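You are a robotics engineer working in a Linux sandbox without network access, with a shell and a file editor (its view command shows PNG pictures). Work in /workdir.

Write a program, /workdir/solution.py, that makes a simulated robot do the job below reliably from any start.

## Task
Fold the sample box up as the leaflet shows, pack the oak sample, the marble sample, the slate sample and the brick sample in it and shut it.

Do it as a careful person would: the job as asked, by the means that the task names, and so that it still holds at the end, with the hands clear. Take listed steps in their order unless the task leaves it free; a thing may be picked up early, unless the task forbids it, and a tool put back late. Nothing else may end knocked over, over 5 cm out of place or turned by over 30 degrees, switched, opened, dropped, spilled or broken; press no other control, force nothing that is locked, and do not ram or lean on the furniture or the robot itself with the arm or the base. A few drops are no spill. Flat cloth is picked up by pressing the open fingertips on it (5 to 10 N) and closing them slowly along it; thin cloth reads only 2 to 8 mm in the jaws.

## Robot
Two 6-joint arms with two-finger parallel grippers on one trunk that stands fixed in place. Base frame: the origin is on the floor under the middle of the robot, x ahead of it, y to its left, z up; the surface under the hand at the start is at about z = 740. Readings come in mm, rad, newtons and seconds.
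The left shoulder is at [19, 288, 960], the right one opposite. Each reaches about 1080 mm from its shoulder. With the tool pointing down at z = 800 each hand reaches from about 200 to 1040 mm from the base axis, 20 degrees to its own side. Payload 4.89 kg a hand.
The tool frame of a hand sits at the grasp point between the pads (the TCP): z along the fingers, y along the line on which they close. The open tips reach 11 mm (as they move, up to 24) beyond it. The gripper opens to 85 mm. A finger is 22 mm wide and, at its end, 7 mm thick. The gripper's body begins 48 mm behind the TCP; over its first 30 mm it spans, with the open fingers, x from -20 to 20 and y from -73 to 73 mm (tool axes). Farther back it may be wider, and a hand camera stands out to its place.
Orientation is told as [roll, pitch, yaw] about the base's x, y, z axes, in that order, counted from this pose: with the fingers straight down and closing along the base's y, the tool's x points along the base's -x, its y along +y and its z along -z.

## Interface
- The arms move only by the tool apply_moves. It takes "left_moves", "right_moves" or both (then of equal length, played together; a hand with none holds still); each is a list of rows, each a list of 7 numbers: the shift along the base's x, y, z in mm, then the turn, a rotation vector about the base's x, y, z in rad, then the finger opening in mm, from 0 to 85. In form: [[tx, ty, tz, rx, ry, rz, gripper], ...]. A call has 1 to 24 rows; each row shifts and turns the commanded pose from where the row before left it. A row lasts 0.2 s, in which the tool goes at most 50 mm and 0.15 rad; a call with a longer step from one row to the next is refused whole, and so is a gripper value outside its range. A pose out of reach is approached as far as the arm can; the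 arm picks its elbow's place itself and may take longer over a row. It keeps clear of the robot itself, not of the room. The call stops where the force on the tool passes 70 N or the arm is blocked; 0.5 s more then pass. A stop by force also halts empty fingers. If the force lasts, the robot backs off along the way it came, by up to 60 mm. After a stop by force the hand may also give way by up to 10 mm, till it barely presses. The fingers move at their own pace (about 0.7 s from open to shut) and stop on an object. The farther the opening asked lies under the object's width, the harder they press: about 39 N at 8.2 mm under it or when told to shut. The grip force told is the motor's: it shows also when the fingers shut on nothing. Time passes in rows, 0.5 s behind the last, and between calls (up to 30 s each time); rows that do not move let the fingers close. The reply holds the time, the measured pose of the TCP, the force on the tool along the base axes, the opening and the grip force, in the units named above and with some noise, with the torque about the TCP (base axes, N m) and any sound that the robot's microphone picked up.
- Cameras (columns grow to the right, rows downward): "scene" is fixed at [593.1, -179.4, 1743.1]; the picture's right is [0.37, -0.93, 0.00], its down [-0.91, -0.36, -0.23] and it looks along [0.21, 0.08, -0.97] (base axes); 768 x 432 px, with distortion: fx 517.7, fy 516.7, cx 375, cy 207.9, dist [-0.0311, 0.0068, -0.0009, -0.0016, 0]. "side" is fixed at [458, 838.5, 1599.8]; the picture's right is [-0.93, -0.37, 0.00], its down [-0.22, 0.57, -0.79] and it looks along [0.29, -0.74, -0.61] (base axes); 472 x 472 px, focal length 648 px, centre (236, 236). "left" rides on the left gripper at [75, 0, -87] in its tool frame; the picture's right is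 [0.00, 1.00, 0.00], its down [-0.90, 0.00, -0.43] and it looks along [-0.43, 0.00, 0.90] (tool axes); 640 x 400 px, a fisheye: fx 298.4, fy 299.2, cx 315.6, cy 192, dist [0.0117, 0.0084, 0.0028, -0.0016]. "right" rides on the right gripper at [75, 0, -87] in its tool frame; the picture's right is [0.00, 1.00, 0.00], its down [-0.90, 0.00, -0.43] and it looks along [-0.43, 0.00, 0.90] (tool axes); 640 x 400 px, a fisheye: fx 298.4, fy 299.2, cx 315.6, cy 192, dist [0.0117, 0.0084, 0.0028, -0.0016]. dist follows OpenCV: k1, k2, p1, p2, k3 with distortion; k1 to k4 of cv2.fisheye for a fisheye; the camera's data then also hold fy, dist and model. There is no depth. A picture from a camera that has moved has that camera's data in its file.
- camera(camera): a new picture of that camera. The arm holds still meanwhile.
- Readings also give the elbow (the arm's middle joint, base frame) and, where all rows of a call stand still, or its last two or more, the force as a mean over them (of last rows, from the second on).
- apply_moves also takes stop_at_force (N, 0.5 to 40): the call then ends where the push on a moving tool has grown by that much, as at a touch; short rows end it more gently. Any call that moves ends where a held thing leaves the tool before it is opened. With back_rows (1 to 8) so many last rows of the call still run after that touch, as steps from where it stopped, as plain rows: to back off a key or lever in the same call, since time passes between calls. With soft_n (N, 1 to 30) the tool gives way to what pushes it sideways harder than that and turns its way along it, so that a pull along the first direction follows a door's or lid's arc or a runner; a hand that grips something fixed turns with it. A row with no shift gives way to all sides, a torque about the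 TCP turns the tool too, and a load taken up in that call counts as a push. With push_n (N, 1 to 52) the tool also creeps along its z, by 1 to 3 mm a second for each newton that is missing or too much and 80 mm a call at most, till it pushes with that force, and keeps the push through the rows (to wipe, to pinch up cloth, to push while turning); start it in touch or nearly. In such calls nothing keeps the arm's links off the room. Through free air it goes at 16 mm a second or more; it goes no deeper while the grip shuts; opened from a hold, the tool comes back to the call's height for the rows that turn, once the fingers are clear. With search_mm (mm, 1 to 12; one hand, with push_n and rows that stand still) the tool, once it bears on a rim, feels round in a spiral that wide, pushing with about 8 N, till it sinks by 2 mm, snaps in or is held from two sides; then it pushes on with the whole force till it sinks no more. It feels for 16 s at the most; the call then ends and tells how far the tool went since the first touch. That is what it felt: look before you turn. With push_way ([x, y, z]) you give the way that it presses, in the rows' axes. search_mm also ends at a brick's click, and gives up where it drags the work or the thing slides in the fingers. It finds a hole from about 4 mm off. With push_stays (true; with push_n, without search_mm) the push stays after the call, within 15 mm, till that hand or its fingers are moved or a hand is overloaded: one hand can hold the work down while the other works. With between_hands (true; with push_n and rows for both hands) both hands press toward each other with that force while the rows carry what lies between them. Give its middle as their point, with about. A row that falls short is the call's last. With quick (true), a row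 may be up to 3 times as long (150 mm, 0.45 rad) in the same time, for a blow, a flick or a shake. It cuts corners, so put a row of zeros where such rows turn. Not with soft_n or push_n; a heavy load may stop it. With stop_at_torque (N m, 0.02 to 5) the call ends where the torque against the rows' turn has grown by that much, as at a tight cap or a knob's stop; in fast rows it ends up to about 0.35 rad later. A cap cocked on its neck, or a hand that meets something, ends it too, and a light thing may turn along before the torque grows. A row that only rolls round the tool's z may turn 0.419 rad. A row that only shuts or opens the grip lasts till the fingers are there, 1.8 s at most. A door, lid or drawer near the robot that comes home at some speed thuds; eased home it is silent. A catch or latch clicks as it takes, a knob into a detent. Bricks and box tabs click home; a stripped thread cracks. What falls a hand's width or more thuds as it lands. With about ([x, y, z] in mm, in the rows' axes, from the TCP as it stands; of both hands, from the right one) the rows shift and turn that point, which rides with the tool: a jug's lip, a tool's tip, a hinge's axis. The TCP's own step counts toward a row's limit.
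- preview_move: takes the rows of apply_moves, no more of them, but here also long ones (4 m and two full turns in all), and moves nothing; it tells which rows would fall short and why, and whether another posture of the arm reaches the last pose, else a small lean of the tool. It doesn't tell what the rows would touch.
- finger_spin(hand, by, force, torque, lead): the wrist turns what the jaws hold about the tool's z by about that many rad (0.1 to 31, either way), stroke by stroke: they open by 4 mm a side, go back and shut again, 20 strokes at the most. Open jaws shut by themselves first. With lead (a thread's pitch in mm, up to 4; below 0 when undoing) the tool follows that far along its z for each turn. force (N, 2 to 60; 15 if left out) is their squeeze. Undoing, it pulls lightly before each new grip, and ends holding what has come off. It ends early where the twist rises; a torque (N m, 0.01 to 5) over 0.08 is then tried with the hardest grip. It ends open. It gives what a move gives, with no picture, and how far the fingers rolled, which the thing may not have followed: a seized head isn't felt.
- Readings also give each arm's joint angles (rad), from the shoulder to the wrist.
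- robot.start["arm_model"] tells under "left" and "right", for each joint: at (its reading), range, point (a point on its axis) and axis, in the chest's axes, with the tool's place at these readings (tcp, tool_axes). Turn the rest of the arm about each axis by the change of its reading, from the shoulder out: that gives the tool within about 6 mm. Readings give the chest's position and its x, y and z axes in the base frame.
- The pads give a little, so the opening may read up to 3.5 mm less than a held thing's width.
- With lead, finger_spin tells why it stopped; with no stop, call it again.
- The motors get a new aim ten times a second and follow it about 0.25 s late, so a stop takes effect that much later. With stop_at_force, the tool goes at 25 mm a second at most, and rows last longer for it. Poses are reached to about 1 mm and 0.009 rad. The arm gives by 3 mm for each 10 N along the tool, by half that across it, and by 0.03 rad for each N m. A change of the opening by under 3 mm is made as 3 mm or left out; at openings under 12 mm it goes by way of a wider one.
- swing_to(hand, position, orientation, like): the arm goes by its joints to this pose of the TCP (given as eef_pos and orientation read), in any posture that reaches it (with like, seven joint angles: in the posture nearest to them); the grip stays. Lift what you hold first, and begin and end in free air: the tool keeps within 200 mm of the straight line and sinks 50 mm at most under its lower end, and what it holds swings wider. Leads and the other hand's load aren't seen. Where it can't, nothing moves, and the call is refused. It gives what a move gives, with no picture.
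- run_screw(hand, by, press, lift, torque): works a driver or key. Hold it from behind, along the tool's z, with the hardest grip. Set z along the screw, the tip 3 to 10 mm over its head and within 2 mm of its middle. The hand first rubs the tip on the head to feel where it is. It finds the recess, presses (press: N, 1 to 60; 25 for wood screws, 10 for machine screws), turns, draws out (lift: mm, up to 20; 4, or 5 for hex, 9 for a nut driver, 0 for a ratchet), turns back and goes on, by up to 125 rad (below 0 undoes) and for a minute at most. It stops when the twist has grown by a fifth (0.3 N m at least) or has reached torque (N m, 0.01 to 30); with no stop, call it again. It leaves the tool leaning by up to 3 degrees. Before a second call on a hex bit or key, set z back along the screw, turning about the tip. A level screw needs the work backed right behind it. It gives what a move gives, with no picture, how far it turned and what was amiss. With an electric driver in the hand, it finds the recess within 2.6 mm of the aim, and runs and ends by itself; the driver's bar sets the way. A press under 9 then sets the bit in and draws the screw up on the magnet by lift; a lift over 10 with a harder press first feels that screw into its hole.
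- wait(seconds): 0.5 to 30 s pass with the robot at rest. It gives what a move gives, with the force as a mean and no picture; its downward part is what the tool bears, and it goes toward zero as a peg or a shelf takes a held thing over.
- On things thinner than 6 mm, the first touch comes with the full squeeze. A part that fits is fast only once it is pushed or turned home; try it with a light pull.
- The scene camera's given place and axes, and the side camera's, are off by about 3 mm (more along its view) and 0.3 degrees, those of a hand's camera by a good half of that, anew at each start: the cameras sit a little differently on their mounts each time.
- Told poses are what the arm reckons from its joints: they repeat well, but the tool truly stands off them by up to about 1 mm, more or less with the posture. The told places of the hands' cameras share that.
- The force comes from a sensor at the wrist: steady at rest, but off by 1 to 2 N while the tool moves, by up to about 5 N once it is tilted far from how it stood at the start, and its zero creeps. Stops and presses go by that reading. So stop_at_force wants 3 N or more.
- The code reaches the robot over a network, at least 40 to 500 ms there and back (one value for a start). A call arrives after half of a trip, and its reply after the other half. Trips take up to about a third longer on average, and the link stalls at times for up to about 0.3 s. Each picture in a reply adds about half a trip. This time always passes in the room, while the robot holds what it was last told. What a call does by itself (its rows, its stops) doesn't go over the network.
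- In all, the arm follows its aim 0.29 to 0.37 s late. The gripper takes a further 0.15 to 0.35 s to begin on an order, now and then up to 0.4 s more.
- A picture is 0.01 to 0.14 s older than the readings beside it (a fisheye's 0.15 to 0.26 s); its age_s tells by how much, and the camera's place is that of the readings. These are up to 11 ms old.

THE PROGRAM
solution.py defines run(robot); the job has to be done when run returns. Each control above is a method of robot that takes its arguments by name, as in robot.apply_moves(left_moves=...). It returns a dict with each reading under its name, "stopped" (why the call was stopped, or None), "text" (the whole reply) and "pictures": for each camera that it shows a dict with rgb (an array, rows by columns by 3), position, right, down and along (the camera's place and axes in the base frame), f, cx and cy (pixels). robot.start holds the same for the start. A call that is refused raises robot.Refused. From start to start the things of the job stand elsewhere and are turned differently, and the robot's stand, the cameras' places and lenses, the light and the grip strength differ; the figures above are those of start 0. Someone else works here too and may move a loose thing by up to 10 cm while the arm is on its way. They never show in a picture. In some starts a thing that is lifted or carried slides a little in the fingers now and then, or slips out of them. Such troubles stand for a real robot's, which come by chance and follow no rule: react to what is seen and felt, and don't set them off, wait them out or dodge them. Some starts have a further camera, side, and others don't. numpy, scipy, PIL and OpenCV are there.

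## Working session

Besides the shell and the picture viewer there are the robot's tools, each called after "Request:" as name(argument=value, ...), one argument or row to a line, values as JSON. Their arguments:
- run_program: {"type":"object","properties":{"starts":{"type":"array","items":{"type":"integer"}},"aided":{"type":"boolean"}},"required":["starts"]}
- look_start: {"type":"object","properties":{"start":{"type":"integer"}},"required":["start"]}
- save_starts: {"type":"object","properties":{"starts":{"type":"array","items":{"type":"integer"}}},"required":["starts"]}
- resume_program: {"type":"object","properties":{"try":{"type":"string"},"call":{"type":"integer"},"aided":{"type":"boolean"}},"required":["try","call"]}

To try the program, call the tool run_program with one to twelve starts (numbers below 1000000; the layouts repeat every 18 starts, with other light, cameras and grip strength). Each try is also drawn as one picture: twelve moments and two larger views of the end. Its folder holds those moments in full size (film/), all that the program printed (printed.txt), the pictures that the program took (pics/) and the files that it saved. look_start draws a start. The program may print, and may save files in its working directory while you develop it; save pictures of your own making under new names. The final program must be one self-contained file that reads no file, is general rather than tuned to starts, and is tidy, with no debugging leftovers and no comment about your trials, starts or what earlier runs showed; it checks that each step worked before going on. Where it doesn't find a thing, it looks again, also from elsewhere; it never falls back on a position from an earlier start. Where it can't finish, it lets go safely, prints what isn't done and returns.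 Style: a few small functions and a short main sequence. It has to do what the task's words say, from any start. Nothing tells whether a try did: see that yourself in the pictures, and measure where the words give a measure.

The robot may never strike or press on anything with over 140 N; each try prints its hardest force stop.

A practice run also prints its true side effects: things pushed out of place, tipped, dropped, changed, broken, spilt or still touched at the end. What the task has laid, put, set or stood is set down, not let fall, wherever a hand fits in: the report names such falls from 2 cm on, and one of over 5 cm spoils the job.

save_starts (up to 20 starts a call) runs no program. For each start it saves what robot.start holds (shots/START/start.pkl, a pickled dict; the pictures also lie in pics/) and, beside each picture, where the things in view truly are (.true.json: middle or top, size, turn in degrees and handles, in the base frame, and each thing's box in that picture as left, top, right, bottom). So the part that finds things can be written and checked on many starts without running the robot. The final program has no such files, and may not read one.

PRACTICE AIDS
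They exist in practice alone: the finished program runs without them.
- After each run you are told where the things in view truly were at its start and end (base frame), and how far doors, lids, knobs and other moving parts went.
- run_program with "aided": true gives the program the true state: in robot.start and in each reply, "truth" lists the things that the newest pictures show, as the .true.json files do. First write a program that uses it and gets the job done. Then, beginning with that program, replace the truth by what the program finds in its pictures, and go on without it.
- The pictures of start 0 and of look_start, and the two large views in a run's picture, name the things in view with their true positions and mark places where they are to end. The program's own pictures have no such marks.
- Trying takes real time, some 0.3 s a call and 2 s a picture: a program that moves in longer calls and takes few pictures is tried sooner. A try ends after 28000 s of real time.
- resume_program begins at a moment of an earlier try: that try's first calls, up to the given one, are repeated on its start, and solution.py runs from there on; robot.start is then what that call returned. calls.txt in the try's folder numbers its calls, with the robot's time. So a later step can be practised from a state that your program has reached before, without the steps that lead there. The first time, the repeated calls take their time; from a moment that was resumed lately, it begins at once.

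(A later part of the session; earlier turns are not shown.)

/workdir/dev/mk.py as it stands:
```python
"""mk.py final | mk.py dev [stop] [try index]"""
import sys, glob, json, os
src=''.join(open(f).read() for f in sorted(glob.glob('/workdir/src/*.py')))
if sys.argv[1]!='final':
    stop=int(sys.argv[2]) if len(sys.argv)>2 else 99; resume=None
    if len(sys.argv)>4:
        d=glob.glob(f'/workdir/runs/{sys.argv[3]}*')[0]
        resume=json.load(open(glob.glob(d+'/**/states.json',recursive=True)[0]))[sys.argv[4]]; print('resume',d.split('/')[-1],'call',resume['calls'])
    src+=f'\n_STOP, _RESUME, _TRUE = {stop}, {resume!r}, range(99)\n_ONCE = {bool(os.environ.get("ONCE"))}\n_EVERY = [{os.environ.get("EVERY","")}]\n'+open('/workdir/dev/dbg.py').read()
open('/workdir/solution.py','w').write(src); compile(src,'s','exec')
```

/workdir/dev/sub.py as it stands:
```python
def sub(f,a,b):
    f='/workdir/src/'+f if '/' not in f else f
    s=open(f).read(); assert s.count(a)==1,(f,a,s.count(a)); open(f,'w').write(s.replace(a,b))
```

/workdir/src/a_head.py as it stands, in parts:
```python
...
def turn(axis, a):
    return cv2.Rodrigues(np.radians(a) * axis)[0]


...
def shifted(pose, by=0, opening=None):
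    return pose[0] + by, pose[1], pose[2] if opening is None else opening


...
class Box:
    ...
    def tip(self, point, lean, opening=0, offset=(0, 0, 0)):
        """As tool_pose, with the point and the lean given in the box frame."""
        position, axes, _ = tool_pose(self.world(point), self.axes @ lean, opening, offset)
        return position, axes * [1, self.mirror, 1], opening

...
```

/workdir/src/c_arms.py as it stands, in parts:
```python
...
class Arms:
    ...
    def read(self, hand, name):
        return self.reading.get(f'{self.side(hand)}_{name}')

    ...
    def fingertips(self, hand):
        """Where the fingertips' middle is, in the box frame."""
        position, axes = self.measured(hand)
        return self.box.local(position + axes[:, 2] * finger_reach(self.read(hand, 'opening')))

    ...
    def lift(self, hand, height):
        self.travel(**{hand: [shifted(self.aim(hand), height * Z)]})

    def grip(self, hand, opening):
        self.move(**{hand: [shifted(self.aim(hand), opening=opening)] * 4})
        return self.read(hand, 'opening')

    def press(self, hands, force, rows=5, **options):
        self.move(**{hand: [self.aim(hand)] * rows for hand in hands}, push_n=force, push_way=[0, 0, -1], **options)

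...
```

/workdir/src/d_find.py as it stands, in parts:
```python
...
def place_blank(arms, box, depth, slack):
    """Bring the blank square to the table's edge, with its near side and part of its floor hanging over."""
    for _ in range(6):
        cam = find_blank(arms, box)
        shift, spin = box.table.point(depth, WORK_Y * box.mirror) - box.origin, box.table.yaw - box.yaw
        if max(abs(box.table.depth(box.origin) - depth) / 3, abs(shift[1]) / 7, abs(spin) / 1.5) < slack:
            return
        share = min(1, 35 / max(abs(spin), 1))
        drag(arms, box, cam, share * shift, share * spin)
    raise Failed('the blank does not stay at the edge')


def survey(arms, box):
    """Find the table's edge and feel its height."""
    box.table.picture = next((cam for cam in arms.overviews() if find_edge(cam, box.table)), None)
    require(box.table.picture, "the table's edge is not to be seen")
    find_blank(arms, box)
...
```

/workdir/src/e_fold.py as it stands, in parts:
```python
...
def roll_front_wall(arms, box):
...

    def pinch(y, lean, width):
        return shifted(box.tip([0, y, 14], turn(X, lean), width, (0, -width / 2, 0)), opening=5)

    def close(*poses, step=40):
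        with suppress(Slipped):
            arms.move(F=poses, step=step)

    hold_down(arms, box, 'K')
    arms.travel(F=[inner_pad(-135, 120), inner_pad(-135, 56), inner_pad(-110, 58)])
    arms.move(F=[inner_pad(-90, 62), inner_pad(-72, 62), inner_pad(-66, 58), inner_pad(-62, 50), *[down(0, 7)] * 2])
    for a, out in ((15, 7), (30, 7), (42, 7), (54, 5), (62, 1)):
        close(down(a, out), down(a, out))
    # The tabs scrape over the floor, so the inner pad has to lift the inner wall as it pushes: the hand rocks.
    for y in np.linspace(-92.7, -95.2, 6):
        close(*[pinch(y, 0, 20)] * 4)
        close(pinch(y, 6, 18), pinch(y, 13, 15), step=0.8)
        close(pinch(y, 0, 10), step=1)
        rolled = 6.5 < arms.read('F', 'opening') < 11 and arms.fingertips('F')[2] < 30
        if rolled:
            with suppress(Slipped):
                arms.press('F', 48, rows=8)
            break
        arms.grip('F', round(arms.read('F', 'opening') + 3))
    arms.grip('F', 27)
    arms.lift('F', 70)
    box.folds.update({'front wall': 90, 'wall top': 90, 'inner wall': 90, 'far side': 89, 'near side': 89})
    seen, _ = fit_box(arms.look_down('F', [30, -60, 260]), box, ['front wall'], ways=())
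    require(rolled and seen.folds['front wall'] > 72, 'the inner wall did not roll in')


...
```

```bash
cd /workdir; for r in 044_start19 044_start20 044_start26 044_start27 044_start29 044_start30; do echo == $r; awk '/^\[7\]/{p=1} /^\[9\]/{p=0} p' runs/$r/moves.txt | sed 's/|K.*g[0-9.]*//' | cut -c1-120 | sed -n '7,40p'; done
```

```text
== 044_start19
122 265.3 apply_moves |F [  1.1 -83.1  19.3] F[1.9 4.  3.6] g29.2  
123 266.4 apply_moves |F [  1.2 -82.1  18.4] F[-1.1 -0.4  6.4] g25.6  
124 267.9 apply_moves |F [  1.5 -84.4  17.3] F[-0.2 -8.3  8.4] g19.2  
125 270.7 apply_moves |F [  1.4 -85.3  19.3] F[-0.9 -2.   6.2] g17.2  
126 272.2 apply_moves |F [  1.5 -85.6  20.1] F[ 0.1 -0.7 12.4] g17.6  
127 274.8 apply_moves |F [  1.2 -84.   20.7] F[0.2 2.6 3. ] g21.6  
128 276.2 apply_moves |F [  1.4 -84.4  18. ] F[-0.4 -8.  10.7] g18.8  
129 279.1 apply_moves |F [  1.4 -87.   19.2] F[ 0.1 -4.3  5.8] g13.2  
130 280.6 apply_moves |F [  1.5 -87.3  17.9] F[-1.2 -3.7  9.7] g13.2  
131 283.4 apply_moves |F [  1.6 -87.1  17.8] F[-0.2 -0.3  0.8] g16.4  
132 284.8 apply_moves |F [  1.4 -88.   15.9] F[  0.7 -14.8   4.6] g10.4  
133 287.7 apply_moves |F [  1.3 -86.4  17.1] F[ 1.9 -1.4  0.4] g13.6  
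134 289.2 apply_moves |F [  1.3 -87.2  16.2] F[ 1.8 -2.6  4.4] g12.0  
135 291.3 apply_moves |F [  1.2 -87.6  16. ] F[ 0.2 -1.   0.3] g14.4  
136 292.8 apply_moves |F [  1.3 -87.9  15.3] F[ -2.4 -15.4   2.6] g9.6  
137 295.7 apply_moves |F [  1.1 -85.7  16.5] F[ 1.2  0.7 -0.7] g13.6  
138 297.8 apply_moves |F [  1.3 -88.   15.3] F[ 2.3 -3.8  0.6] g9.6  ['heard: click, click']
139 299.9 apply_moves |F [  0.9 -87.5  15.6] F[ 0.5 -0.6  0.3] g26.8  
140 301.1 apply_moves |F [  0.5 -87.3  85.7] F[ 0.7 -0.8  0.4] g26.8  
[8] lock the front wall
142 302.6 apply_moves |F [ -0.1 -88.3  23.2] F[-0.4  0.1  1.1] g33.6  
143 305.1 apply_moves |F [  0.5 -88.5  22.8] F[ 2.7 -1.   2. ] g9.6  
144 307.4 apply_moves |F [  0.3 -88.    2.3] F[-7.  -4.5 35.3] g9.2  
145 310.5 apply_moves |F [  0.2 -87.6   3. ] F[ 0.3 -0.3  0.9] g27.2  
146 313.2 apply_moves |F [ -0.2 -87.6  55.9] F[ 0.2 -0.8 -0.1] g0.0  
147 314.1 apply_moves |F [ -0.2 -88.5  48.4] F[ 1.1 -0.6  0.9] g0.0  
148 316.0 apply_moves |F [ -0.2 -88.2  42.2] F[-3.   0.4 11.6] g0.0  
149 317.9 apply_moves |F [ -0.4 -86.9  41.2] F[-10.7   1.3  38.9] g0.0  
150 319.0 apply_moves |F [ -0.1 -88.7  74.2] F[ 0.3 -0.4  0.4] g0.0  
151 320.9 apply_moves |F [ 88.7 -39.8 139.1] F[-0.4 -0.6 -0.2] g0.0  
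== 044_start20
113 247.6 apply_moves |F [  0.9 -83.9  18.9] F[0.4 3.1 5.2] g28.1  
114 249.4 apply_moves |F [  0.8 -81.6  17.9] F[-1.5  1.2  5. ] g24.8  
115 251.5 apply_moves |F [  1.2 -83.8  17.1] F[ 0.1 -6.1  8.7] g18.7  
116 254.5 apply_moves |F [  1.1 -86.2  18.2] F[ 0.4 -0.8  4.8] g13.1  
117 256.0 apply_moves |F [  1.1 -87.9  17. ] F[ 1.  -4.6  5.5] g9.2  
118 259.0 apply_moves |F [  0.7 -87.9  18. ] F[ 0.3 -0.8  0. ] g27.2  
119 260.1 apply_moves |F [ -0.1 -87.7  84.2] F[ 0.6 -0.  -0.3] g27.2  
[8] lock the front wall
121 261.6 apply_moves |F [ -0.1 -88.5  24.1] F[ 0.4 -0.1  0.3] g34.4  
122 263.6 apply_moves |F [ -0.5 -88.4  22.5] F[-0.1  0.7  0.4] g9.5  
123 265.9 apply_moves |F [  2.  -88.2   2.3] F[-4.5 -1.4 27.7] g9.5  ['heard: click, click']
124 268.7 apply_moves |F [  1.4 -88.2   2.7] F[-0.3 -0.1  1.2] g26.8  
125 271.2 apply_moves |F [ -1.7 -88.   57.6] F[ 0.3 -0.1  0.2] g0.0  
126 272.1 apply_moves |F [ -0.3 -88.   48.4] F[ 0.1 -0.3  0.1] g0.0  
127 274.1 apply_moves |F [ -0.7 -88.1  42.1] F[-5.4 -1.1 11.9] g0.0  
128 276.0 apply_moves |F [ -0.6 -87.   41.1] F[-11.6   0.7  40.9] g0.0  
129 277.2 apply_moves |F [  0.2 -88.2  73.7] F[ 0.3 -0.2 -0.2] g0.0  
130 279.1 apply_moves |F [ 88.1 -39.9 139.4] F[ 0.3 -0.1 -0.2] g0.0  
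== 044_start26
121 295.5 apply_moves |F [ -0.2 -82.8  19.5] F[1.4 1.9 6.3] g28.4  
122 297.6 apply_moves |F [  0.7 -82.   16.7] F[ 0.8 -1.1  4.5] g25.2  
123 299.4 apply_moves |F [  0.5 -84.6  16.7] F[ -1.6 -10.4   9.5] g19.6  
124 302.6 apply_moves |F [  0.7 -85.8  18.8] F[-0.7 -4.5  6.9] g17.2  
125 304.4 apply_moves |F [  0.5 -86.   19.3] F[-1.9 -3.7 12.3] g17.2  
126 306.9 apply_moves |F [  0.3 -85.1  19.1] F[-1.1  1.6 -0.2] g19.6  
127 308.7 apply_moves |F [  0.3 -84.6  17.4] F[ -1.3 -10.   11.4] g18.8  
128 312.7 apply_moves |F [  0.3 -86.4  18.9] F[-1.9 -6.   9.3] g15.6  
129 314.4 apply_moves |F [  0.5 -86.5  19.1] F[-1.8 -4.1 11.4] g15.6  
130 317.2 apply_moves |F [  0.6 -85.7  19.6] F[0.8 2.9 0.6] g20.0  
131 319.0 apply_moves |F [  0.6 -85.7  16.8] F[ -1.8 -11.8   9. ] g16.0  
132 322.2 apply_moves |F [  0.5 -87.2  18.4] F[-1.1 -5.5  6. ] g13.2  
133 324.0 apply_moves |F [  0.7 -88.1  16.9] F[-1.1 -5.4  5.8] g11.6  
134 327.4 apply_moves |F [  0.6 -88.8  16.9] F[-0.  -0.2  0.5] g15.2  
135 329.8 apply_moves |F [  0.4 -88.4  15.2] F[ -0.2 -16.5   4.8] g9.6  
136 332.9 apply_moves |F [  0.3 -86.2  16.7] F[ 0.7 -3.   1.9] g13.6  
137 334.7 apply_moves |F [  0.3 -88.3  15.3] F[ 1.  -5.7  1.4] g9.6  ['heard: click, click']
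138 337.3 apply_moves |F [  0.2 -88.2  15.6] F[-0.2 -0.4  0.8] g27.6  
139 338.6 apply_moves |F [ -0.7 -87.1  85.3] F[-0.  -0.2  0.1] g27.6  
[8] lock the front wall
141 340.8 apply_moves |F [ -0.2 -87.6  24.6] F[ 0.3 -0.2  0.9] g34.4  
142 343.6 apply_moves |F [ -0.7 -88.6  22.9] F[-1.8 -2.1  0.8] g9.6  
143 346.2 apply_moves |F [  1.5 -88.7   2.5] F[-1.9 -6.2 27.9] g9.2  
144 349.6 apply_moves |F [  1.5 -88.5   3.2] F[ 0.1 -0.3  0.7] g26.8  
145 352.6 apply_moves |F [ -2.  -87.4  57.3] F[ 0.2 -0.4  0.1] g0.0  
146 353.8 apply_moves |F [  0.2 -88.4  48.4] F[-0.2  0.   0.7] g0.0  
147 356.0 apply_moves |F [ -0.1 -88.3  42.2] F[-3.8 -1.6 12.6] g0.0  
148 358.2 apply_moves |F [ -0.2 -87.1  41. ] F[-10.9  -0.8  39.3] g0.0  
149 359.6 apply_moves |F [  0.3 -87.7  74.7] F[ 0.4 -0.4  0. ] g0.0  
150 361.9 apply_moves |F [ 87.6 -39.9 139. ] F[ 0.1 -0.4  0.4] g0.0  
== 044_start27
113 246.5 apply_moves |F [  0.4 -82.5  19.4] F[-2.7  2.3  4.7] g29.3  
114 248.1 apply_moves |F [  0.1 -80.5  17. ] F[0.1 1.5 2.6] g26.0  
115 250.3 apply_moves |F [  0.3 -82.9  16.6] F[-1.  -8.2  7.4] g18.8  
116 253.8 apply_moves |F [  0.4 -84.6  18.2] F[-1.4 -3.8  5.7] g15.2  
117 255.3 apply_moves |F [  0.5 -85.4  19.2] F[-2.1 -2.3 10.6] g15.2  
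118 258.0 apply_moves |F [ -0.3 -84.2  19.4] F[-1.   2.4  1.5] g18.1  
119 259.5 apply_moves |F [  0.6 -84.9  16.8] F[ -3.7 -11.3   8.3] g14.8  
120 262.4 apply_moves |F [  0.6 -85.4  17.9] F[ 1.1 -2.1  5.2] g13.1  
121 264.7 apply_moves |F [  0.5 -87.5  16.5] F[-0.4 -3.9  5.6] g9.1  
122 267.5 apply_moves |F [  0.6 -87.4  17.1] F[-0.3 -0.4 -0.4] g27.2  
123 268.5 apply_moves |F [ -0.3 -86.5  85. ] F[-0.3 -0.5 -0.7] g27.2  
[8] lock the front wall
125 269.9 apply_moves |F [ -0.4 -87.3  23.9] F[-0.  -0.1  0.2] g34.4  
126 271.8 apply_moves |F [ -0.5 -87.5  23.2] F[-0.1 -0.7  0.1] g9.7  
127 274.1 apply_moves |F [  1.7 -87.3   2.3] F[-6.8 -3.5 32.1] g9.1  ['heard: click, click']
128 277.0 apply_moves |F [  1.6 -87.6   3. ] F[-0.4 -0.3 -0.2] g26.8  
129 279.5 apply_moves |F [ -1.9 -88.6  54.8] F[-0.  -0.4 -0.7] g0.0  
130 280.4 apply_moves |F [  0.2 -88.2  48. ] F[-0.1 -0.3  0.2] g0.0  
131 282.3 apply_moves |F [  0.1 -88.   42.1] F[-5.5 -1.8 11.7] g0.0  
132 284.2 apply_moves |F [ -0.1 -86.6  41.1] F[-13.   -0.7  38.8] g0.0  
133 285.2 apply_moves |F [ -0.1 -88.2  71.8] F[-0.2 -0.4 -0.5] g0.0  
134 287.1 apply_moves |F [ 88.2 -40.  139.3] F[-0.5 -0.1 -0.8] g0.0  
== 044_start29
121 282.0 apply_moves |F [ -0.4 -83.8  19.2] F[-1.5  2.4  3.8] g28.8  
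122 283.8 apply_moves |F [ -0.3 -81.7  18.1] F[ 0.1 -0.5  3.6] g24.8  
123 285.5 apply_moves |F [ -0.1 -84.1  17.2] F[-0.5 -8.5  7.1] g18.0  
124 288.4 apply_moves |F [ -0.3 -86.4  18.7] F[ 0.4 -2.5  5.2] g13.2  
125 290.0 apply_moves |F [ -0.2 -88.4  17.3] F[ 0.8 -5.6  5.2] g9.2  
126 292.9 apply_moves |F [ -0.1 -88.2  18.3] F[-0.2 -0.1 -0.1] g27.2  
127 294.1 apply_moves |F [ -1.  -87.   84.6] F[-0.4 -0.2 -0.6] g27.2  
[8] lock the front wall
129 295.9 apply_moves |F [ -0.6 -92.4  34.3] F[ -8.2 -11.1  22.7] g36.0  
130 298.1 apply_moves |F [ -0.3 -96.   32. ] F[ -7.  -19.5  21.2] g17.2  
131 300.5 apply_moves |F [ -0.2 -95.9  31.8] F[-10.8 -21.1  34.5] g17.2  
132 303.0 apply_moves |F [ -0.2 -98.6  33.9] F[-0.  -0.7  1. ] g27.2 ht hand out of reach, approached as far as the arm 
133 304.7 apply_moves |F [ -0.7 -86.5 110.2] F[-0.2 -0.2 -0.6] g27.2  
134 306.3 apply_moves |F [  0.4 -91.   29.3] F[-2.3 -7.4 14.1] g35.2  
135 308.5 apply_moves |F [ -0.3 -88.5  22.7] F[-0.6 -0.6  1. ] g6.8  
136 310.9 apply_moves |F [  0.6 -89.5   5.8] F[-7.6 -4.4 34.1] g7.2  
137 314.2 apply_moves |F [  1.1 -88.8   8.4] F[-0.8  0.6  2.2] g26.4  
138 316.8 apply_moves |F [ -1.2 -87.1  54.5] F[-0.6 -0.3 -0.2] g0.0  
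139 317.8 apply_moves |F [  0.6 -88.2  47.7] F[-0.5 -0.2  0.1] g0.0  
140 319.8 apply_moves |F [  0.4 -87.6  19.1] F[-0.1 -0.3  0.2] g0.0  
141 321.8 apply_moves |F [  0.9 -89.1   5.2] F[-8.5 -5.  36.4] g0.0  
142 323.1 apply_moves |F [  0.5 -87.4  38.5] F[-0.3 -0.4 -0.7] g0.0  
143 324.5 apply_moves |F [ -0.1 -87.7 125.5] F[ 0.3 -0.6 -0.6] g0.0  
144 326.1 apply_moves |F [ -0.6 -88.7  24.2] F[-0.5 -0.4  0.4] g34.0  
145 328.3 apply_moves |F [ -0.1 -88.1  22.7] F[-0.1 -0.3  0.6] g8.0  
146 330.7 apply_moves |F [  0.2 -89.2   5.5] F[-7.6 -4.4 34.5] g8.4  
147 334.1 apply_moves |F [  0.1 -89.2   8. ] F[-1.2  0.8  2.7] g26.8  
148 336.7 apply_moves |F [ -0.4 -87.5  55. ] F[-0.4 -0.6 -0.1] g0.0  
149 337.7 apply_moves |F [ -0.1 -88.   47.5] F[-0.  -0.3  0.6] g0.0  
150 339.7 apply_moves |F [ -0.4 -87.8  20.4] F[-0.1 -0.4  0.5] g0.0  
151 341.7 apply_moves |F [  0.1 -89.2   4.9] F[-10.8  -6.5  37.2] g0.0  
152 342.9 apply_moves |F [ -0.7 -87.9  38.1] F[-0.1 -0.4 -0.4] g0.0  
153 344.4 apply_moves |F [ -0.4 -88.2 126. ] F[-0.3  0.1  0.3] g0.0  
155 346.1 apply_moves |F [ -0.4 -87.8 175.6] F[-0.2 -0.7 -0.5] g0.0  
== 044_start30
113 290.7 apply_moves |F [  0.4 -83.3  20.1] F[-1.8  2.6  4.5] g28.5  
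114 292.9 apply_moves |F [  0.2 -81.4  18.5] F[ 2.1 -0.2  5.5] g25.2  
115 295.4 apply_moves |F [  0.5 -83.8  17.7] F[-2.1 -9.8  7.1] g18.5  
116 298.7 apply_moves |F [  0.5 -86.5  18.8] F[ 1.3 -3.7  6.8] g13.2  
117 301.4 apply_moves |F [  0.6 -88.   17.6] F[ 0.9 -6.1  7. ] g9.2  
118 304.6 apply_moves |F [  0.1 -88.1  18.7] F[ 0.4 -0.4  0.3] g27.2  
119 306.1 apply_moves |F [ -0.3 -87.   85. ] F[ 1.  -0.8 -1.3] g27.2  
[8] lock the front wall
121 308.4 apply_moves |F [ -0.3 -87.6  23.8] F[ 0.5 -0.3 -0.3] g34.5  
122 310.7 apply_moves |F [  0.3 -88.4  23.1] F[ 1.6  0.3 -0.3] g9.5  
123 313.4 apply_moves |F [  0.7 -88.    2.3] F[-3.5 -4.  28.6] g9.2  ['heard: click, click']
124 316.9 apply_moves |F [  1. -88.   3.] F[0.5 0.  0.2] g26.8  
125 320.1 apply_moves |F [ -1.  -88.2  56.4] F[ 0.4  0.  -0.8] g0.0  
126 321.4 apply_moves |F [  0.1 -87.7  48.8] F[ 0.8  0.6 -0.2] g0.0  
127 323.6 apply_moves |F [  0.4 -87.1  42.4] F[-3.1 -0.3 10.9] g0.0  
128 325.9 apply_moves |F [  0.5 -85.8  40.8] F[-10.5   0.5  40.7] g0.0  
129 327.5 apply_moves |F [  0.2 -87.7  71.6] F[ 0.1 -0.7  0.2] g0.0  
130 329.8 apply_moves |F [ 87.9 -40.  139.6] F[-0.1 -0.6  0.1] g0.0  
```

```bash
cd /workdir; for r in 049_start23 049_start25 049_start31 049_start28 049_start37; do echo == $r; grep -B3 -A0 "^\[3\]" runs/$r/log.txt | grep fit; grep -B1 "^\[7\]" runs/$r/log.txt | head -1; awk '/^\[7\]/{p=1} /^\[9\]/{p=0} p' runs/$r/moves.txt | sed 's/|K.*g[0-9.]*//' | cut -c1-120 | sed -n '7,33p'; done
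```

```text
== 049_start23
   fit#85 q0.90 [642.2 -77.1   0.2]  err [-0.2 -0.5 -0.2]
     true [641.8 -76.8   0.6] fw52 in16 Lbe-29 Lfe88 Ls86 Rbe-12 Rfe86 Rs85 top37
121 293.8 apply_moves |F [  0.1 -83.3  17.5] F[-1.8  2.7  3.3] g27.9  
122 295.8 apply_moves |F [  0.7 -81.8  17.1] F[-0.6 -1.3  4. ] g24.8  
123 297.5 apply_moves |F [  0.5 -83.9  16.9] F[-3.  -8.3 10.2] g18.9  
124 300.6 apply_moves |F [  0.6 -86.4  18.2] F[-0.4 -2.8  5.9] g13.2  
125 302.4 apply_moves |F [  0.6 -86.9  17.1] F[-0.8 -3.8  8.1] g12.0  
126 304.5 apply_moves |F [  0.4 -86.6  16.6] F[ 0.1 -0.  -0.1] g15.1  
127 306.2 apply_moves |F [  1.1 -87.9  15.8] F[ -1.2 -13.5   6. ] g9.2  
128 309.4 apply_moves |F [  1.1 -85.9  16.9] F[0.4 0.7 3.2] g13.2  
129 311.7 apply_moves |F [  1.1 -88.   15.7] F[1.3 0.1 3.3] g9.2  
130 314.3 apply_moves |F [  2.8 -88.1   2.7] F[-1.3 -1.1 35.7] g9.2  ['heard: click, click']
131 317.4 apply_moves |F [  2.7 -87.9   3.4] F[-0.1 -0.1  0.3] g27.3  
132 318.8 apply_moves |F [ -0.1 -88.   57.2] F[-0.1  0.1 -0.3] g27.5  
133 320.9 apply_moves |F [ 89.  -59.9 140. ] F[-0.4  0.  -0.4] g0.0  
[8] lock the front wall
136 323.7 apply_moves |F [  0.3 -87.9  48.7] F[ 0.2 -0.1  0.1] g0.0  
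137 325.9 apply_moves |F [  0.7 -87.7  42.3] F[-1.6 -0.8 10.8] g0.0  
138 328.0 apply_moves |F [  0.8 -86.7  41.1] F[-8.8 -0.7 39.7] g0.0  
139 329.5 apply_moves |F [  0.1 -87.3  73.9] F[-0.1  0.  -0.2] g0.0  
140 331.6 apply_moves |F [ 88.7 -39.5 139.4] F[-0.7  0.3 -0.3] g0.0  
== 049_start25
   fit#77 q0.95 [640.7 -77.8   0.3]  err [ 0.1 -0.6 -0. ]
     true [640.2 -77.2   0.6] fw52 in8 Lbe-28 Lfe87 Ls87 Rbe-16 Rfe86 Rs87 top42
113 255.1 apply_moves |F [  0.4 -82.4  20.6] F[0.6 4.3 3.7] g28.8  
114 256.3 apply_moves |F [  0.6 -81.4  19. ] F[ 0.2 -0.9  5.5] g24.8  
115 257.9 apply_moves |F [  0.6 -83.7  18. ] F[ 0.7 -5.7  9.4] g18.4  
116 260.9 apply_moves |F [  0.4 -85.9  19.3] F[ 0.8 -2.6  6.8] g12.8  
117 263.6 apply_moves |F [  0.7 -87.8  18.1] F[ 0.4 -1.6  6.3] g9.2  
118 266.0 apply_moves |F [  2.4 -87.7   2.1] F[-8.1 -6.2 47.3] g9.2  ['heard: click, click']
119 269.5 apply_moves |F [  2.4 -87.5   2.6] F[ 0.8 -0.9  0.7] g26.8  
120 270.8 apply_moves |F [ -0.1 -87.7  51.8] F[ 1.  -0.2 -0.6] g26.8  
121 272.8 apply_moves |F [ 88.7 -60.2 140. ] F[-0.1 -0.3 -0.1] g0.0  
[8] lock the front wall
124 275.4 apply_moves |F [  0.4 -87.9  47.9] F[ 0.6 -0.2 -0.2] g0.0  
125 277.4 apply_moves |F [ -0.2 -87.5  42.2] F[-3.4 -1.5 11.7] g0.0  
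126 279.4 apply_moves |F [ -0.2 -86.7  41. ] F[-11.5  -0.7  41. ] g0.0  
127 280.6 apply_moves |F [ -0.1 -87.8  73.6] F[0.5 0.1 0. ] g0.0  
128 282.5 apply_moves |F [ 89.1 -39.7 139.5] F[ 0.6 -1.   0.1] g0.0  
== 049_start31
   fit#77 q0.86 [691.  -76.9  -0.3]  err [-1.6 -0.7 -0.5]
     true [692.2 -76.    0. ] fw53 in10 Lbe-18 Lfe88 Ls85 Rbe-12 Rfe85 Rs85 top37
113 247.7 apply_moves |F [ -0.2 -83.4  19.3] F[-0.4  2.   5.9] g28.8  
114 248.8 apply_moves |F [  0.  -81.5  18. ] F[1.  0.  5.6] g24.7  
115 250.9 apply_moves |F [ -0.1 -83.3  16.4] F[-2.6 -5.6  6.7] g19.2  
116 253.9 apply_moves |F [  0.2 -85.9  17.8] F[0.7 0.1 5. ] g13.2  
117 255.5 apply_moves |F [  0.2 -87.9  16.9] F[ 0.  -2.6  5.6] g9.1  
118 257.8 apply_moves |F [  2.3 -87.8   2.3] F[-6.1 -6.1 44. ] g9.1  ['heard: click, click']
119 261.0 apply_moves |F [  2.7 -87.9   2.8] F[-0.9 -0.1  0.5] g27.6  
120 262.1 apply_moves |F [ -0.6 -87.4  52.1] F[-0.2 -0.2 -0.8] g27.6  
121 264.1 apply_moves |F [ 88.9 -60.2 139.1] F[-0.4 -0.3 -1.2] g0.0  
[8] lock the front wall
124 266.1 apply_moves |F [  0.3 -88.1  47.5] F[-0.1 -0.   0. ] g0.0  
125 268.0 apply_moves |F [  0.2 -88.   42.1] F[-5.1 -0.3 12.2] g0.0  
126 269.9 apply_moves |F [  0.6 -87.   41. ] F[-10.8  -0.1  39.4] g0.0  
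127 271.1 apply_moves |F [  0.6 -88.2  72.2] F[-0.4 -0.  -0.9] g0.0  
128 273.0 apply_moves |F [ 87.8 -39.9 139.5] F[-0.4 -0.3 -1.2] g0.0  
== 049_start28
   fit#77 q0.89 [645.  -76.2   0.6]  err [-0.2  0.4 -0.2]
     true [644.6 -76.4   1. ] fw52 in18 Lbe-23 Lfe87 Ls85 Rbe-11 Rfe87 Rs84 top34
113 241.8 apply_moves |F [  1.1 -82.9  19.7] F[0.5 2.  4.7] g28.5  
114 243.8 apply_moves |F [  1.4 -81.7  17.6] F[ 1.6 -1.8  3.8] g25.2  
115 245.3 apply_moves |F [  1.3 -84.1  17. ] F[-0.2 -8.4  6.9] g19.6  
116 248.1 apply_moves |F [  1.3 -85.4  18.6] F[ 0.1 -2.1  6. ] g17.0  
117 249.5 apply_moves |F [  1.3 -85.8  20.4] F[-1.8 -2.  11.3] g16.6  
118 251.8 apply_moves |F [  1.1 -85.   20.7] F[0.1 2.1 2.4] g20.4  
119 253.3 apply_moves |F [  1.1 -84.8  17.7] F[-0.2 -6.3  9.9] g18.5  
120 256.7 apply_moves |F [  1.1 -87.1  18.6] F[-1.1 -2.6  5.5] g13.3  
121 258.1 apply_moves |F [  1.2 -87.6  17.6] F[ 1.2 -1.3  6.9] g12.9  
122 260.6 apply_moves |F [  1.4 -88.4  18.2] F[ 0.7 -0.8 -0.3] g15.5  
123 262.0 apply_moves |F [  1.  -88.3  17. ] F[ -0.  -13.3   6.2] g10.4  
124 265.5 apply_moves |F [  1.2 -86.8  18.3] F[1.3 1.3 3.4] g13.3  
125 267.5 apply_moves |F [  1.3 -88.2  16.8] F[1.3 0.2 3.6] g10.4  
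126 269.8 apply_moves |F [  2.5 -88.1   2. ] F[-6.8 -4.3 46.4] g10.4  
127 271.6 apply_moves |F [  2.6 -87.9  -1.2] F[-3.  -0.3 36.1] g33.7  
128 272.7 apply_moves |F [  0.6 -88.7  51.3] F[ 0.6  0.1 -0.6] g27.4  
129 274.5 apply_moves |F [ 88.8 -59.9 139.6] F[ 0.7 -0.1 -0.8] g0.0  
131 276.0 apply_moves |F [ 96.2 -59.7 189.5] F[ 0.9 -0.4 -1. ] g0.0  
132 278.3 apply_moves |F [  -0.1 -135.9   43.6] F[ 1.6 -2.  -0.9] g59.9  
133 280.1 apply_moves |F [  0.6 -81.2  32.2] F[ 2.4 -4.2 -0.3] g45.5  
134 281.3 apply_moves |F [ -0.2 -81.7  27. ] F[ 1.5 -2.3 -0.2] g42.9  
135 282.6 apply_moves |F [  0.5 -82.7  23.9] F[-0.8 -0.9  1.9] g39.2  
136 284.2 apply_moves |F [  0.3 -83.1  22.5] F[0.5 3.1 3.3] g37.7  
137 285.8 apply_moves |F [  0.3 -83.7  20.8] F[-0.6  3.9  5.8] g35.5  
138 286.9 apply_moves |F [  0.3 -83.8  20.2] F[-2.2 -3.8  7.2] g34.8  
139 288.3 apply_moves |F [  0.3 -83.7  20. ] F[-3.4 -2.5 10.7] g34.8  
140 291.1 apply_moves |F [  0.2 -81.3  18.3] F[ 0.6 12.5  0.5] g33.7  
== 049_start37
   fit#86 q0.91 [638.9 -74.7   0.2]  err [-0.5  1.7 -0.1]
     true [639.4 -76.    0.5] fw52 in14 Lbe-25 Lfe87 Ls86 Rbe-15 Rfe86 Rs86 top38
122 280.1 apply_moves |F [  1.1 -83.   19.9] F[0.5 2.7 4.8] g29.1  
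123 281.4 apply_moves |F [  1.4 -82.4  18.3] F[ 0.1 -2.3  6.7] g25.6  
124 283.0 apply_moves |F [  1.4 -84.6  17.4] F[-1.4 -7.8  9.3] g19.2  
125 286.1 apply_moves |F [  1.8 -85.7  19.3] F[-0.2 -1.7  6.8] g17.3  
126 287.7 apply_moves |F [  1.4 -86.2  20.4] F[-2.1 -1.  13. ] g17.3  
127 290.2 apply_moves |F [  1.4 -84.9  22.2] F[1.1 2.5 2.6] g20.8  
128 291.9 apply_moves |F [  1.4 -85.3  18.7] F[-1.2 -6.9 12.4] g18.4  
129 294.9 apply_moves |F [  1.4 -85.7  20. ] F[-0.7  0.1  9.3] g16.8  
130 296.5 apply_moves |F [  1.5 -86.8  21.5] F[-2.7  0.8 15.5] g16.8  
131 299.6 apply_moves |F [  1.3 -84.9  21.5] F[0.9 4.1 1.7] g20.8  
132 301.2 apply_moves |F [  1.9 -85.   17.1] F[-0.  -3.5  6. ] g18.9  
133 304.2 apply_moves |F [  1.9 -86.5  18.8] F[-0.1  1.1  4.9] g16.0  
134 305.8 apply_moves |F [  2.  -86.9  19.8] F[-1.6  1.7 11.1] g16.0  
135 308.7 apply_moves |F [  2.  -85.9  20.5] F[-1.5  2.6  2.7] g19.5  
136 310.3 apply_moves |F [  1.9 -86.3  19.7] F[-0.7 -6.8 11. ] g16.3  
137 313.3 apply_moves |F [  1.9 -87.3  19. ] F[ 0.1 -0.2  6.7] g14.1  
138 314.9 apply_moves |F [  1.9 -87.7  18.6] F[0.1 3.1 8.4] g14.4  
139 317.4 apply_moves |F [  1.7 -86.8  18.9] F[-0.8  2.6  2.6] g17.9  
140 319.0 apply_moves |F [  1.7 -86.5  17.4] F[ 0.6 -5.1  6.8] g15.7  
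141 322.0 apply_moves |F [  1.6 -87.6  18. ] F[1.1 1.5 2.3] g13.6  
142 323.7 apply_moves |F [  1.6 -88.4  17.7] F[0.3 2.4 6.1] g12.8  
143 326.4 apply_moves |F [  1.4 -87.3  18.4] F[-1.1  2.5  1.6] g16.3  
144 328.0 apply_moves |F [  1.5 -87.4  17.4] F[-2.5 -4.3  7.2] g14.1  
145 331.0 apply_moves |F [  1.4 -87.5  17.9] F[1.9 3.5 1.8] g13.6  
146 332.6 apply_moves |F [  1.6 -88.5  18.1] F[0.8 4.1 6.6] g12.8  
147 335.1 apply_moves |F [  1.  -87.6  18. ] F[0.8 2.8 1.8] g16.3  
148 337.1 apply_moves |F [  1.6 -88.1  19.5] F[-0.4  1.   1.9] g27.2  
```

```bash
cd /workdir; cat dev/sub.py dev/mv.sh; python3 - <<'E'
import sys; sys.path.insert(0,'dev')
from sub import sub
sub('e_fold.py', '''    def pinch(y, lean, width):
        return shifted(box.tip([0, y, 14], turn(X, lean), width, (0, -width / 2, 0)), opening=5)
''','''    def pinch(lean, width, opening):
        return shifted(box.tip([0, -93, 41], turn(X, lean), width, (0, -width / 2, -25)), opening=opening)
''')
sub('e_fold.py', '''    # The tabs scrape over the floor, so the inner pad has to lift the inner wall as it pushes: the hand rocks.
    for y in np.linspace(-92.7, -95.2, 6):
        close(*[pinch(y, 0, 20)] * 4)
        close(pinch(y, 6, 18), pinch(y, 13, 15), step=0.8)
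        close(pinch(y, 0, 10), step=1)
        rolled = 6.5 < arms.read('F', 'opening') < 11 and arms.fingertips('F')[2] < 30
        if rolled:
            with suppress(Slipped):
                arms.press('F', 48, rows=8)
            break
        arms.grip('F', round(arms.read('F', 'opening') + 3))
''','''    # The tabs scrape over the floor, so the inner pad has to lift the inner wall as it pushes: the hand rocks.
    for _ in range(3):
        close(*[pinch(-12, 18, 18)] * 2)
        close(*[pinch(-12, 12, 0)] * 4)
        close(pinch(-12, 7, 0), step=1)
        close(pinch(0, 9, 0), step=0.5)
        rolled = 6.5 < arms.read('F', 'opening') < 10 and arms.fingertips('F')[2] < 30
        if rolled:
            arms.grip('F', 5)
            with suppress(Slipped):
                arms.press('F', 48, rows=8)
            break
''')
E
ONCE=1 EVERY=7 python3 dev/mk.py dev 9 049_start22 7
```

```text
def sub(f,a,b):
    f='/workdir/src/'+f if '/' not in f else f
    s=open(f).read(); assert s.count(a)==1,(f,a,s.count(a)); open(f,'w').write(s.replace(a,b))
#!/bin/bash
# compact view of moves.txt: mv.sh run [F|K|B]
f=$(ls -d /workdir/runs/$1*)/moves.txt
case ${2:-F} in F) sed -E 's/\|K [^]]*\] F[^]]*\] g[0-9.]*//' $f;; K) sed -E 's/\|F [^]]*\] F[^]]*\] g[0-9.]*//' $f;; *) cat $f;; esac | sed -E 's/ [0-9.]+ apply_moves//; s/ +/ /g; s/\[ /[/g' | awk '/^ /{printf "%s", $0; next}{printf "\n%s", substr($0,1,170)}END{print ""}'
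resume 049_start22 call 107
```

Request:
resume_program(
  try="049_start22",
  call=107,
  aided=true,
)

```text
start 22: the program ran to its end; ended at 292 s after 49 calls; force stops 0; side effects: sample box is still touched; picture: runs/050_start22/film.png
truly, at the start (base frame, mm): sample box middle [767.0, -77.0, 741.0], turned 6.0 degrees; oak sample middle [958.0, 84.0, 753.0], turned -87.0 degrees; sample box inside top [767.0, -75.0, 743.0], turned 6.0 degrees; marble sample middle [958.0, 5.0, 753.0], turned -94.0 degrees; slate sample middle [958.0, -74.0, 753.0], turned -92.0 degrees; brick sample middle [958.0, -153.0, 753.0], turned -85.0 degrees; sample box left front ear middle [673.0, -200.0, 741.0], turned to 0.0 degrees (shut 90.0, open 0.0); sample box left side middle [661.0, -88.0, 741.0], turned to 0.0 degrees (shut 90.0, open 0.0); sample box inner wall middle [783.0, -233.0, 741.0], turned to 0.0 degrees (shut 90.0, open 0.0); sample box wall top middle [781.0, -211.0, 741.0], turned to 0.0 degrees (shut 90.0, open 0.0); sample box front wall middle [779.0, -188.0, 741.0], turned to -0.0 degrees (shut 90.0, open 0.0); sample box lid flap middle [734.0, 240.0, 741.0], turned to 0.0 degrees (shut 90.0, open 0.0); sample box left lid wing middle [648.0, 132.0, 741.0], turned to 0.0 degrees (shut 90.0, open 0.0); sample box lid middle [745.0, 139.0, 741.0], turned to 0.0 degrees (shut 90.0, open 0.0); sample box left back ear middle [650.0, 22.0, 741.0], turned to 0.0 degrees (shut 90.0, open 0.0); sample box right lid wing middle [841.0, 152.0, 741.0], turned to 0.0 degrees (shut 90.0, open 0.0)
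truly, at the end (base frame, mm): sample box middle [645.0, -77.0, 741.0], turned 1.0 degrees; oak sample middle [958.0, 84.0, 753.0], turned -87.0 degrees; sample box inside top [645.0, -76.0, 743.0], turned 1.0 degrees; marble sample middle [958.0, 5.0, 753.0], turned -94.0 degrees; slate sample middle [958.0, -74.0, 753.0], turned -92.0 degrees; brick sample middle [958.0, -153.0, 753.0], turned -85.0 degrees; sample box back wall middle [643.0, 34.0, 741.0], turned to 0.0 degrees (shut 90.0, open 0.0); sample box right side middle [732.0, -76.0, 761.0], turned to 89.2 degrees (shut 90.0, open 0.0); sample box right back ear middle [735.0, 34.0, 761.0], turned to -12.1 degrees (shut 90.0, open 0.0); sample box left side middle [558.0, -79.0, 761.0], turned to 89.8 degrees (shut 90.0, open 0.0); sample box left back ear middle [547.0, 30.0, 761.0], turned to -24.8 degrees (shut 90.0, open 0.0); sample box inner wall middle [646.0, -162.0, 761.0], turned to 89.1 degrees (shut 90.0, open 0.0); sample box wall top middle [646.0, -166.0, 781.0], turned to 89.9 degrees (shut 90.0, open 0.0); sample box front wall middle [646.0, -169.0, 761.0], turned to 89.2 degrees (shut 90.0, open 0.0); sample box right front ear middle [709.0, -165.0, 761.0], turned to 89.5 degrees (shut 90.0, open 0.0); sample box left front ear middle [584.0, -167.0, 761.0], turned to 89.5 degrees (shut 90.0, open 0.0)
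truly, parts that move: sample box left front ear turns from 90 (shut) to 0 (open) degrees: 0 at the start, -49.1 to 151.8 on the way, 89.5 at the end; sample box left side turns from 90 (shut) to 0 (open) degrees: 0 at the start, -1.3 to 151.5 on the way, 89.8 at the end; sample box inner wall turns from 90 (shut) to 0 (open) degrees: 0 at the start, 0 to 115.5 on the way, 89.1 at the end; sample box wall top turns from 90 (shut) to 0 (open) degrees: 0 at the start, 0 to 97.8 on the way, 89.9 at the end; sample box front wall turns from 90 (shut) to 0 (open) degrees: -0 at the start, -0 to 91.7 on the way, 89.2 at the end; sample box lid flap turns from 90 (shut) to 0 (open) degrees: 0 at the start, 0 to 0 on the way, 0 at the end; sample box left lid wing turns from 90 (shut) to 0 (open) degrees: 0 at the start, 0 to 0 on the way, -0 at the end; sample box lid turns from 90 (shut) to 0 (open) degrees: 0 at the start, -0.1 to 0 on the way, -0 at the end
#156 The box is folded, packed and shut.
```

```bash
cd /workdir; dev/mv.sh 050
```

```text
[7] roll the inner wall in
108 |F [0.5 -136.2 43.6] F[-0.5 -1.2 -0.1] g59.7  fw58 in13 Lfe87 Rfe85 top38
110 |F [0.2 -81.2 33.7] F[0.2 -1.4 2.1] g45.2  fw88 in22 Lfe91 Rfe92 top67
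112 |F [0.1 -80.9 29.6] F[1.3 0.7 3. ] g42.9  fw88 in25 Lfe92 Rfe94 top78
114 |F [0.3 -81.9 24.6] F[-0.7 0. 4.3] g37.7  fw86 in27 Lfe90 Rfe90 top93
116 |F [0. -83.1 22.6] F[1.2 3.1 4.1] g34.8  fw87 in33 Lfe90 Rfe90 top96
118 |F [0.2 -83.2 20.3] F[0.8 2.7 5.7] g28.4  fw88 in43 Lfe90 Rfe90 top98
120 |F [0.5 -80.9 18.6] F[-1.2 0.6 5.7] g24.4  fw88 in47 Lfe89 Rfe89 top98
122 |F [0.6 -85.3 18.8] F[-0.8 5.2 8.7] g23.5  fw88 in59 Lfe89 Rfe89 top97
124 |F [0.6 -85.9 18.9] F[1.5 13.8 6.2] g22.3  fw88 in67 Lfe89 Rfe89 top92
126 |F [0.5 -88.1 19.1] F[1.1 14.9 5.9] g19.7  fw88 in86 Lfe89 Rfe89 top80
128 |F [0.3 -88.2 18. ] F[0.3 -2.1 3.8] g10.4  fw90 in108 Lfe90 Rfe90 top70
130 |F [0.1 -89. 15. ] F[0.2 0.6 0.7] g18.3  fw90 in108 Lfe90 Rfe90 top70
132 |F [0. -90.7 15.4] F[0.8 3. 1. ] g13.3  fw91 in111 Lfe90 Rfe90 top69
134 |F [0. -90.8 15.4] F[1. 7.5 0.9] g13.3  fw91 in111 Lfe90 Rfe90 top69
136 |F [0.1 -88.6 15.3] F[2.9 -0.2 -2.5] g9.3  fw90 in116 Lfe90 Rfe90 top64
138 |F [-0.1 -88.6 15.3] F[2.7 0.8 -0.2] g9.3  fw90 in115 Lfe90 Rfe90 top65
140 |F [1.2 -88.4 2.2] F[-11.9 -4.9 47.3] g9.3 ['heard: click, click'] fw90 in99 Lfe90 Rfe90 top81
142 |F [1.3 -88.4 3.1] F[-0.1 0.1 -0.5] g26.7  fw89 in98 Lfe90 Rfe90 top81
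144 |F [-0.3 -88. 52. ] F[-0.1 0.6 0.1] g26.7  fw89 in98 Lfe90 Rfe90 top81
146 |F [89. -60.6 139.1] F[-0.4 0.7 0.1] g0.0  fw89 in98 Lfe90 Rfe90 top81
[8] lock the front wall
150 |F [0. -88.2 48.5] F[0.4 1.2 0.5] g0.0 
151 |F [-0.4 -88.2 42.5] F[-3.5 0.8 11.7] g0.0 
152 |F [-0.4 -87.1 41.3] F[-10.1 0.6 38.9] g0.0 
153 |F [-0.1 -88.4 73.6] F[0.5 0.2 -0.1] g0.0 
154 |F [88.5 -39.7 139.8] F[-0.1 0.4 0.4] g0.0 
```

```bash
cd /workdir; python3 - <<'E'
import sys; sys.path.insert(0,'dev')
from sub import sub
sub('e_fold.py', '''    for _ in range(3):
        close(*[pinch(-12, 18, 18)] * 2)
        close(*[pinch(-12, 12, 0)] * 4)
        close(pinch(-12, 7, 0), step=1)
        close(pinch(0, 9, 0), step=0.5)
        rolled = 6.5 < arms.read('F', 'opening') < 10 and arms.fingertips('F')[2] < 30
        if rolled:
            arms.grip('F', 5)
            with suppress(Slipped):
                arms.press('F', 48, rows=8)
            break
''','''    for _ in range(6):
        close(*[pinch(-12, 24, 24)] * 2)
        close(*[pinch(-12, 15, 0)] * 4)
        close(pinch(0, 8, 0), step=0.5)
        rolled = 6.5 < arms.read('F', 'opening') < 10 and arms.fingertips('F')[2] < 30
        if rolled:
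            arms.grip('F', 5)
            with suppress(Slipped):
                arms.press('F', 48, rows=8)
            arms.grip('F', 24)
            arms.lift('F', 35)
        if arms.clicks >= 2:
            break
''')
E
ONCE=1 EVERY=7 python3 dev/mk.py dev 9 049_start37 7
```

```text
resume 049_start37 call 116
```

Request:
resume_program(
  try="049_start37",
  call=116,
  aided=true,
)

```text
start 37: the program ran to its end; ended at 317 s after 43 calls; force stops 0; side effects: sample box is still touched; picture: runs/051_start37/film.png
truly, at the start (base frame, mm): sample box middle [745.0, 73.0, 741.0], turned 24.0 degrees; oak sample middle [954.0, 191.0, 753.0], turned -87.0 degrees; sample box inside top [744.0, 74.0, 743.0], turned 24.0 degrees; marble sample middle [954.0, 112.0, 753.0], turned -94.0 degrees; slate sample middle [955.0, 33.0, 753.0], turned -92.0 degrees; brick sample middle [955.0, -46.0, 753.0], turned -85.0 degrees; sample box lid flap middle [616.0, 364.0, 741.0], turned to 0.0 degrees (shut 90.0, open 0.0); sample box lid middle [657.0, 271.0, 741.0], turned to -0.0 degrees (shut 90.0, open 0.0); sample box right lid wing middle [745.0, 313.0, 741.0], turned to 0.0 degrees (shut 90.0, open 0.0); sample box left front ear middle [694.0, -73.0, 741.0], turned to 0.0 degrees (shut 90.0, open 0.0); sample box left lid wing middle [568.0, 235.0, 741.0], turned to 0.0 degrees (shut 90.0, open 0.0); sample box back wall middle [700.0, 174.0, 741.0], turned to -0.0 degrees (shut 90.0, open 0.0); sample box inner wall middle [808.0, -71.0, 741.0], turned to 0.0 degrees (shut 90.0, open 0.0); sample box right back ear middle [797.0, 216.0, 741.0], turned to 0.0 degrees (shut 90.0, open 0.0); sample box wall top middle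 [799.0, -50.0, 741.0], turned to 0.0 degrees (shut 90.0, open 0.0); sample box front wall middle [790.0, -29.0, 741.0], turned to -0.0 degrees (shut 90.0, open 0.0)
truly, at the end (base frame, mm): sample box middle [639.0, -76.0, 741.0], turned 0.0 degrees; oak sample middle [954.0, 191.0, 753.0], turned -87.0 degrees; sample box inside top [639.0, -74.0, 743.0], turned 0.0 degrees; marble sample middle [954.0, 112.0, 753.0], turned -94.0 degrees; slate sample middle [955.0, 33.0, 753.0], turned -92.0 degrees; brick sample middle [955.0, -46.0, 753.0], turned -85.0 degrees; sample box back wall middle [638.0, 35.0, 741.0], turned to 0.0 degrees (shut 90.0, open 0.0); sample box right side middle [726.0, -75.0, 761.0], turned to 89.7 degrees (shut 90.0, open 0.0); sample box right back ear middle [730.0, 34.0, 761.0], turned to -14.7 degrees (shut 90.0, open 0.0); sample box left side middle [552.0, -77.0, 761.0], turned to 89.8 degrees (shut 90.0, open 0.0); sample box left back ear middle [542.0, 32.0, 761.0], turned to -25.2 degrees (shut 90.0, open 0.0); sample box inner wall middle [640.0, -161.0, 761.0], turned to 85.1 degrees (shut 90.0, open 0.0); sample box wall top middle [640.0, -165.0, 780.0], turned to 93.8 degrees (shut 90.0, open 0.0); sample box front wall middle [640.0, -168.0, 761.0], turned to 89.3 degrees (shut 90.0, open 0.0); sample box right front ear middle [702.0, -164.0, 761.0], turned to 89.5 degrees (shut 90.0, open 0.0); sample box left front ear middle [577.0, -165.0, 761.0], turned to 89.5 degrees (shut 90.0, open 0.0)
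truly, parts that move: sample box lid flap turns from 90 (shut) to 0 (open) degrees: 0 at the start, 0 to 0 on the way, 0 at the end; sample box lid turns from 90 (shut) to 0 (open) degrees: -0 at the start, -0.1 to -0 on the way, -0 at the end; sample box right lid wing turns from 90 (shut) to 0 (open) degrees: 0 at the start, 0 to 0 on the way, 0 at the end; sample box left front ear turns from 90 (shut) to 0 (open) degrees: 0 at the start, -49.6 to 152.1 on the way, 89.5 at the end; sample box left lid wing turns from 90 (shut) to 0 (open) degrees: 0 at the start, 0 to 0 on the way, -0 at the end; sample box back wall turns from 90 (shut) to 0 (open) degrees: -0 at the start, -0 to -0 on the way, 0 at the end; sample box inner wall turns from 90 (shut) to 0 (open) degrees: 0 at the start, 0 to 110.2 on the way, 85.1 at the end; sample box right back ear turns from 90 (shut) to 0 (open) degrees: 0 at the start, -32.2 to 0 on the way, -14.7 at the end
#159 The box is folded, packed and shut.
```

```bash
cd /workdir; dev/mv.sh 051 | tail -n +8;  ONCE=1 EVERY=7 python3 dev/mk.py dev 9 049_start28 7
```

```text
127 |F [1.2 -82.7 20. ] F[-0.3 2.7 5.6] g29.1  fw88 in40 Lfe90 Rfe90 top97
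129 |F [1.1 -82.1 18.5] F[-0. -2. 6.6] g25.9  fw88 in45 Lfe90 Rfe90 top98
131 |F [1. -85.8 16.1] F[-2.3 -1.8 5.2] g25.9  fw90 in57 Lfe90 Rfe90 top97
133 |F [1.1 -87.2 16.7] F[-0.3 5.4 4.2] g23.2  fw90 in75 Lfe90 Rfe90 top85
135 |F [1.2 -89.5 17.1] F[1.7 -3.9 3.4] g9.1  fw90 in110 Lfe90 Rfe90 top70
137 |F [1. -89.5 17.1] F[2. -0.3 -0.1] g9.1  fw90 in109 Lfe90 Rfe90 top71
139 |F [2.4 -89.5 2.2] F[-8.3 -5. 46.8] g9.1 ['heard: click, click'] fw90 in99 Lfe90 Rfe90 top81
141 |F [2.4 -89.4 3.1] F[0.7 0.3 0.6] g24.0  fw89 in98 Lfe90 Rfe90 top81
143 |F [1.4 -89.4 16. ] F[0.1 0.5 0.2] g24.0  fw89 in98 Lfe90 Rfe90 top81
145 |F [1.1 -89.2 16.3] F[-0.1 0.3 -0.1] g26.9  fw89 in98 Lfe90 Rfe90 top81
147 |F [0.5 -89.4 86.6] F[0.3 -0.2 0.1] g26.9  fw89 in98 Lfe90 Rfe90 top81
149 |F [87.9 -60.1 140.7] F[-0. -0.3 0.5] g0.0  fw89 in98 Lfe90 Rfe90 top81
[8] lock the front wall
153 |F [-0. -88.1 47.5] F[0.2 0.7 0.5] g0.0 
154 |F [-0. -87.7 42.2] F[-3.8 0.7 11.5] g0.0 
155 |F [0. -86.6 41. ] F[-12. 1.7 41.3] g0.0 
156 |F [-0.1 -88.3 73.7] F[0.1 -0. 0.1] g0.0 
157 |F [88.4 -39.9 139.9] F[0.1 0.2 -0.2] g0.0 
resume 049_start28 call 107
```

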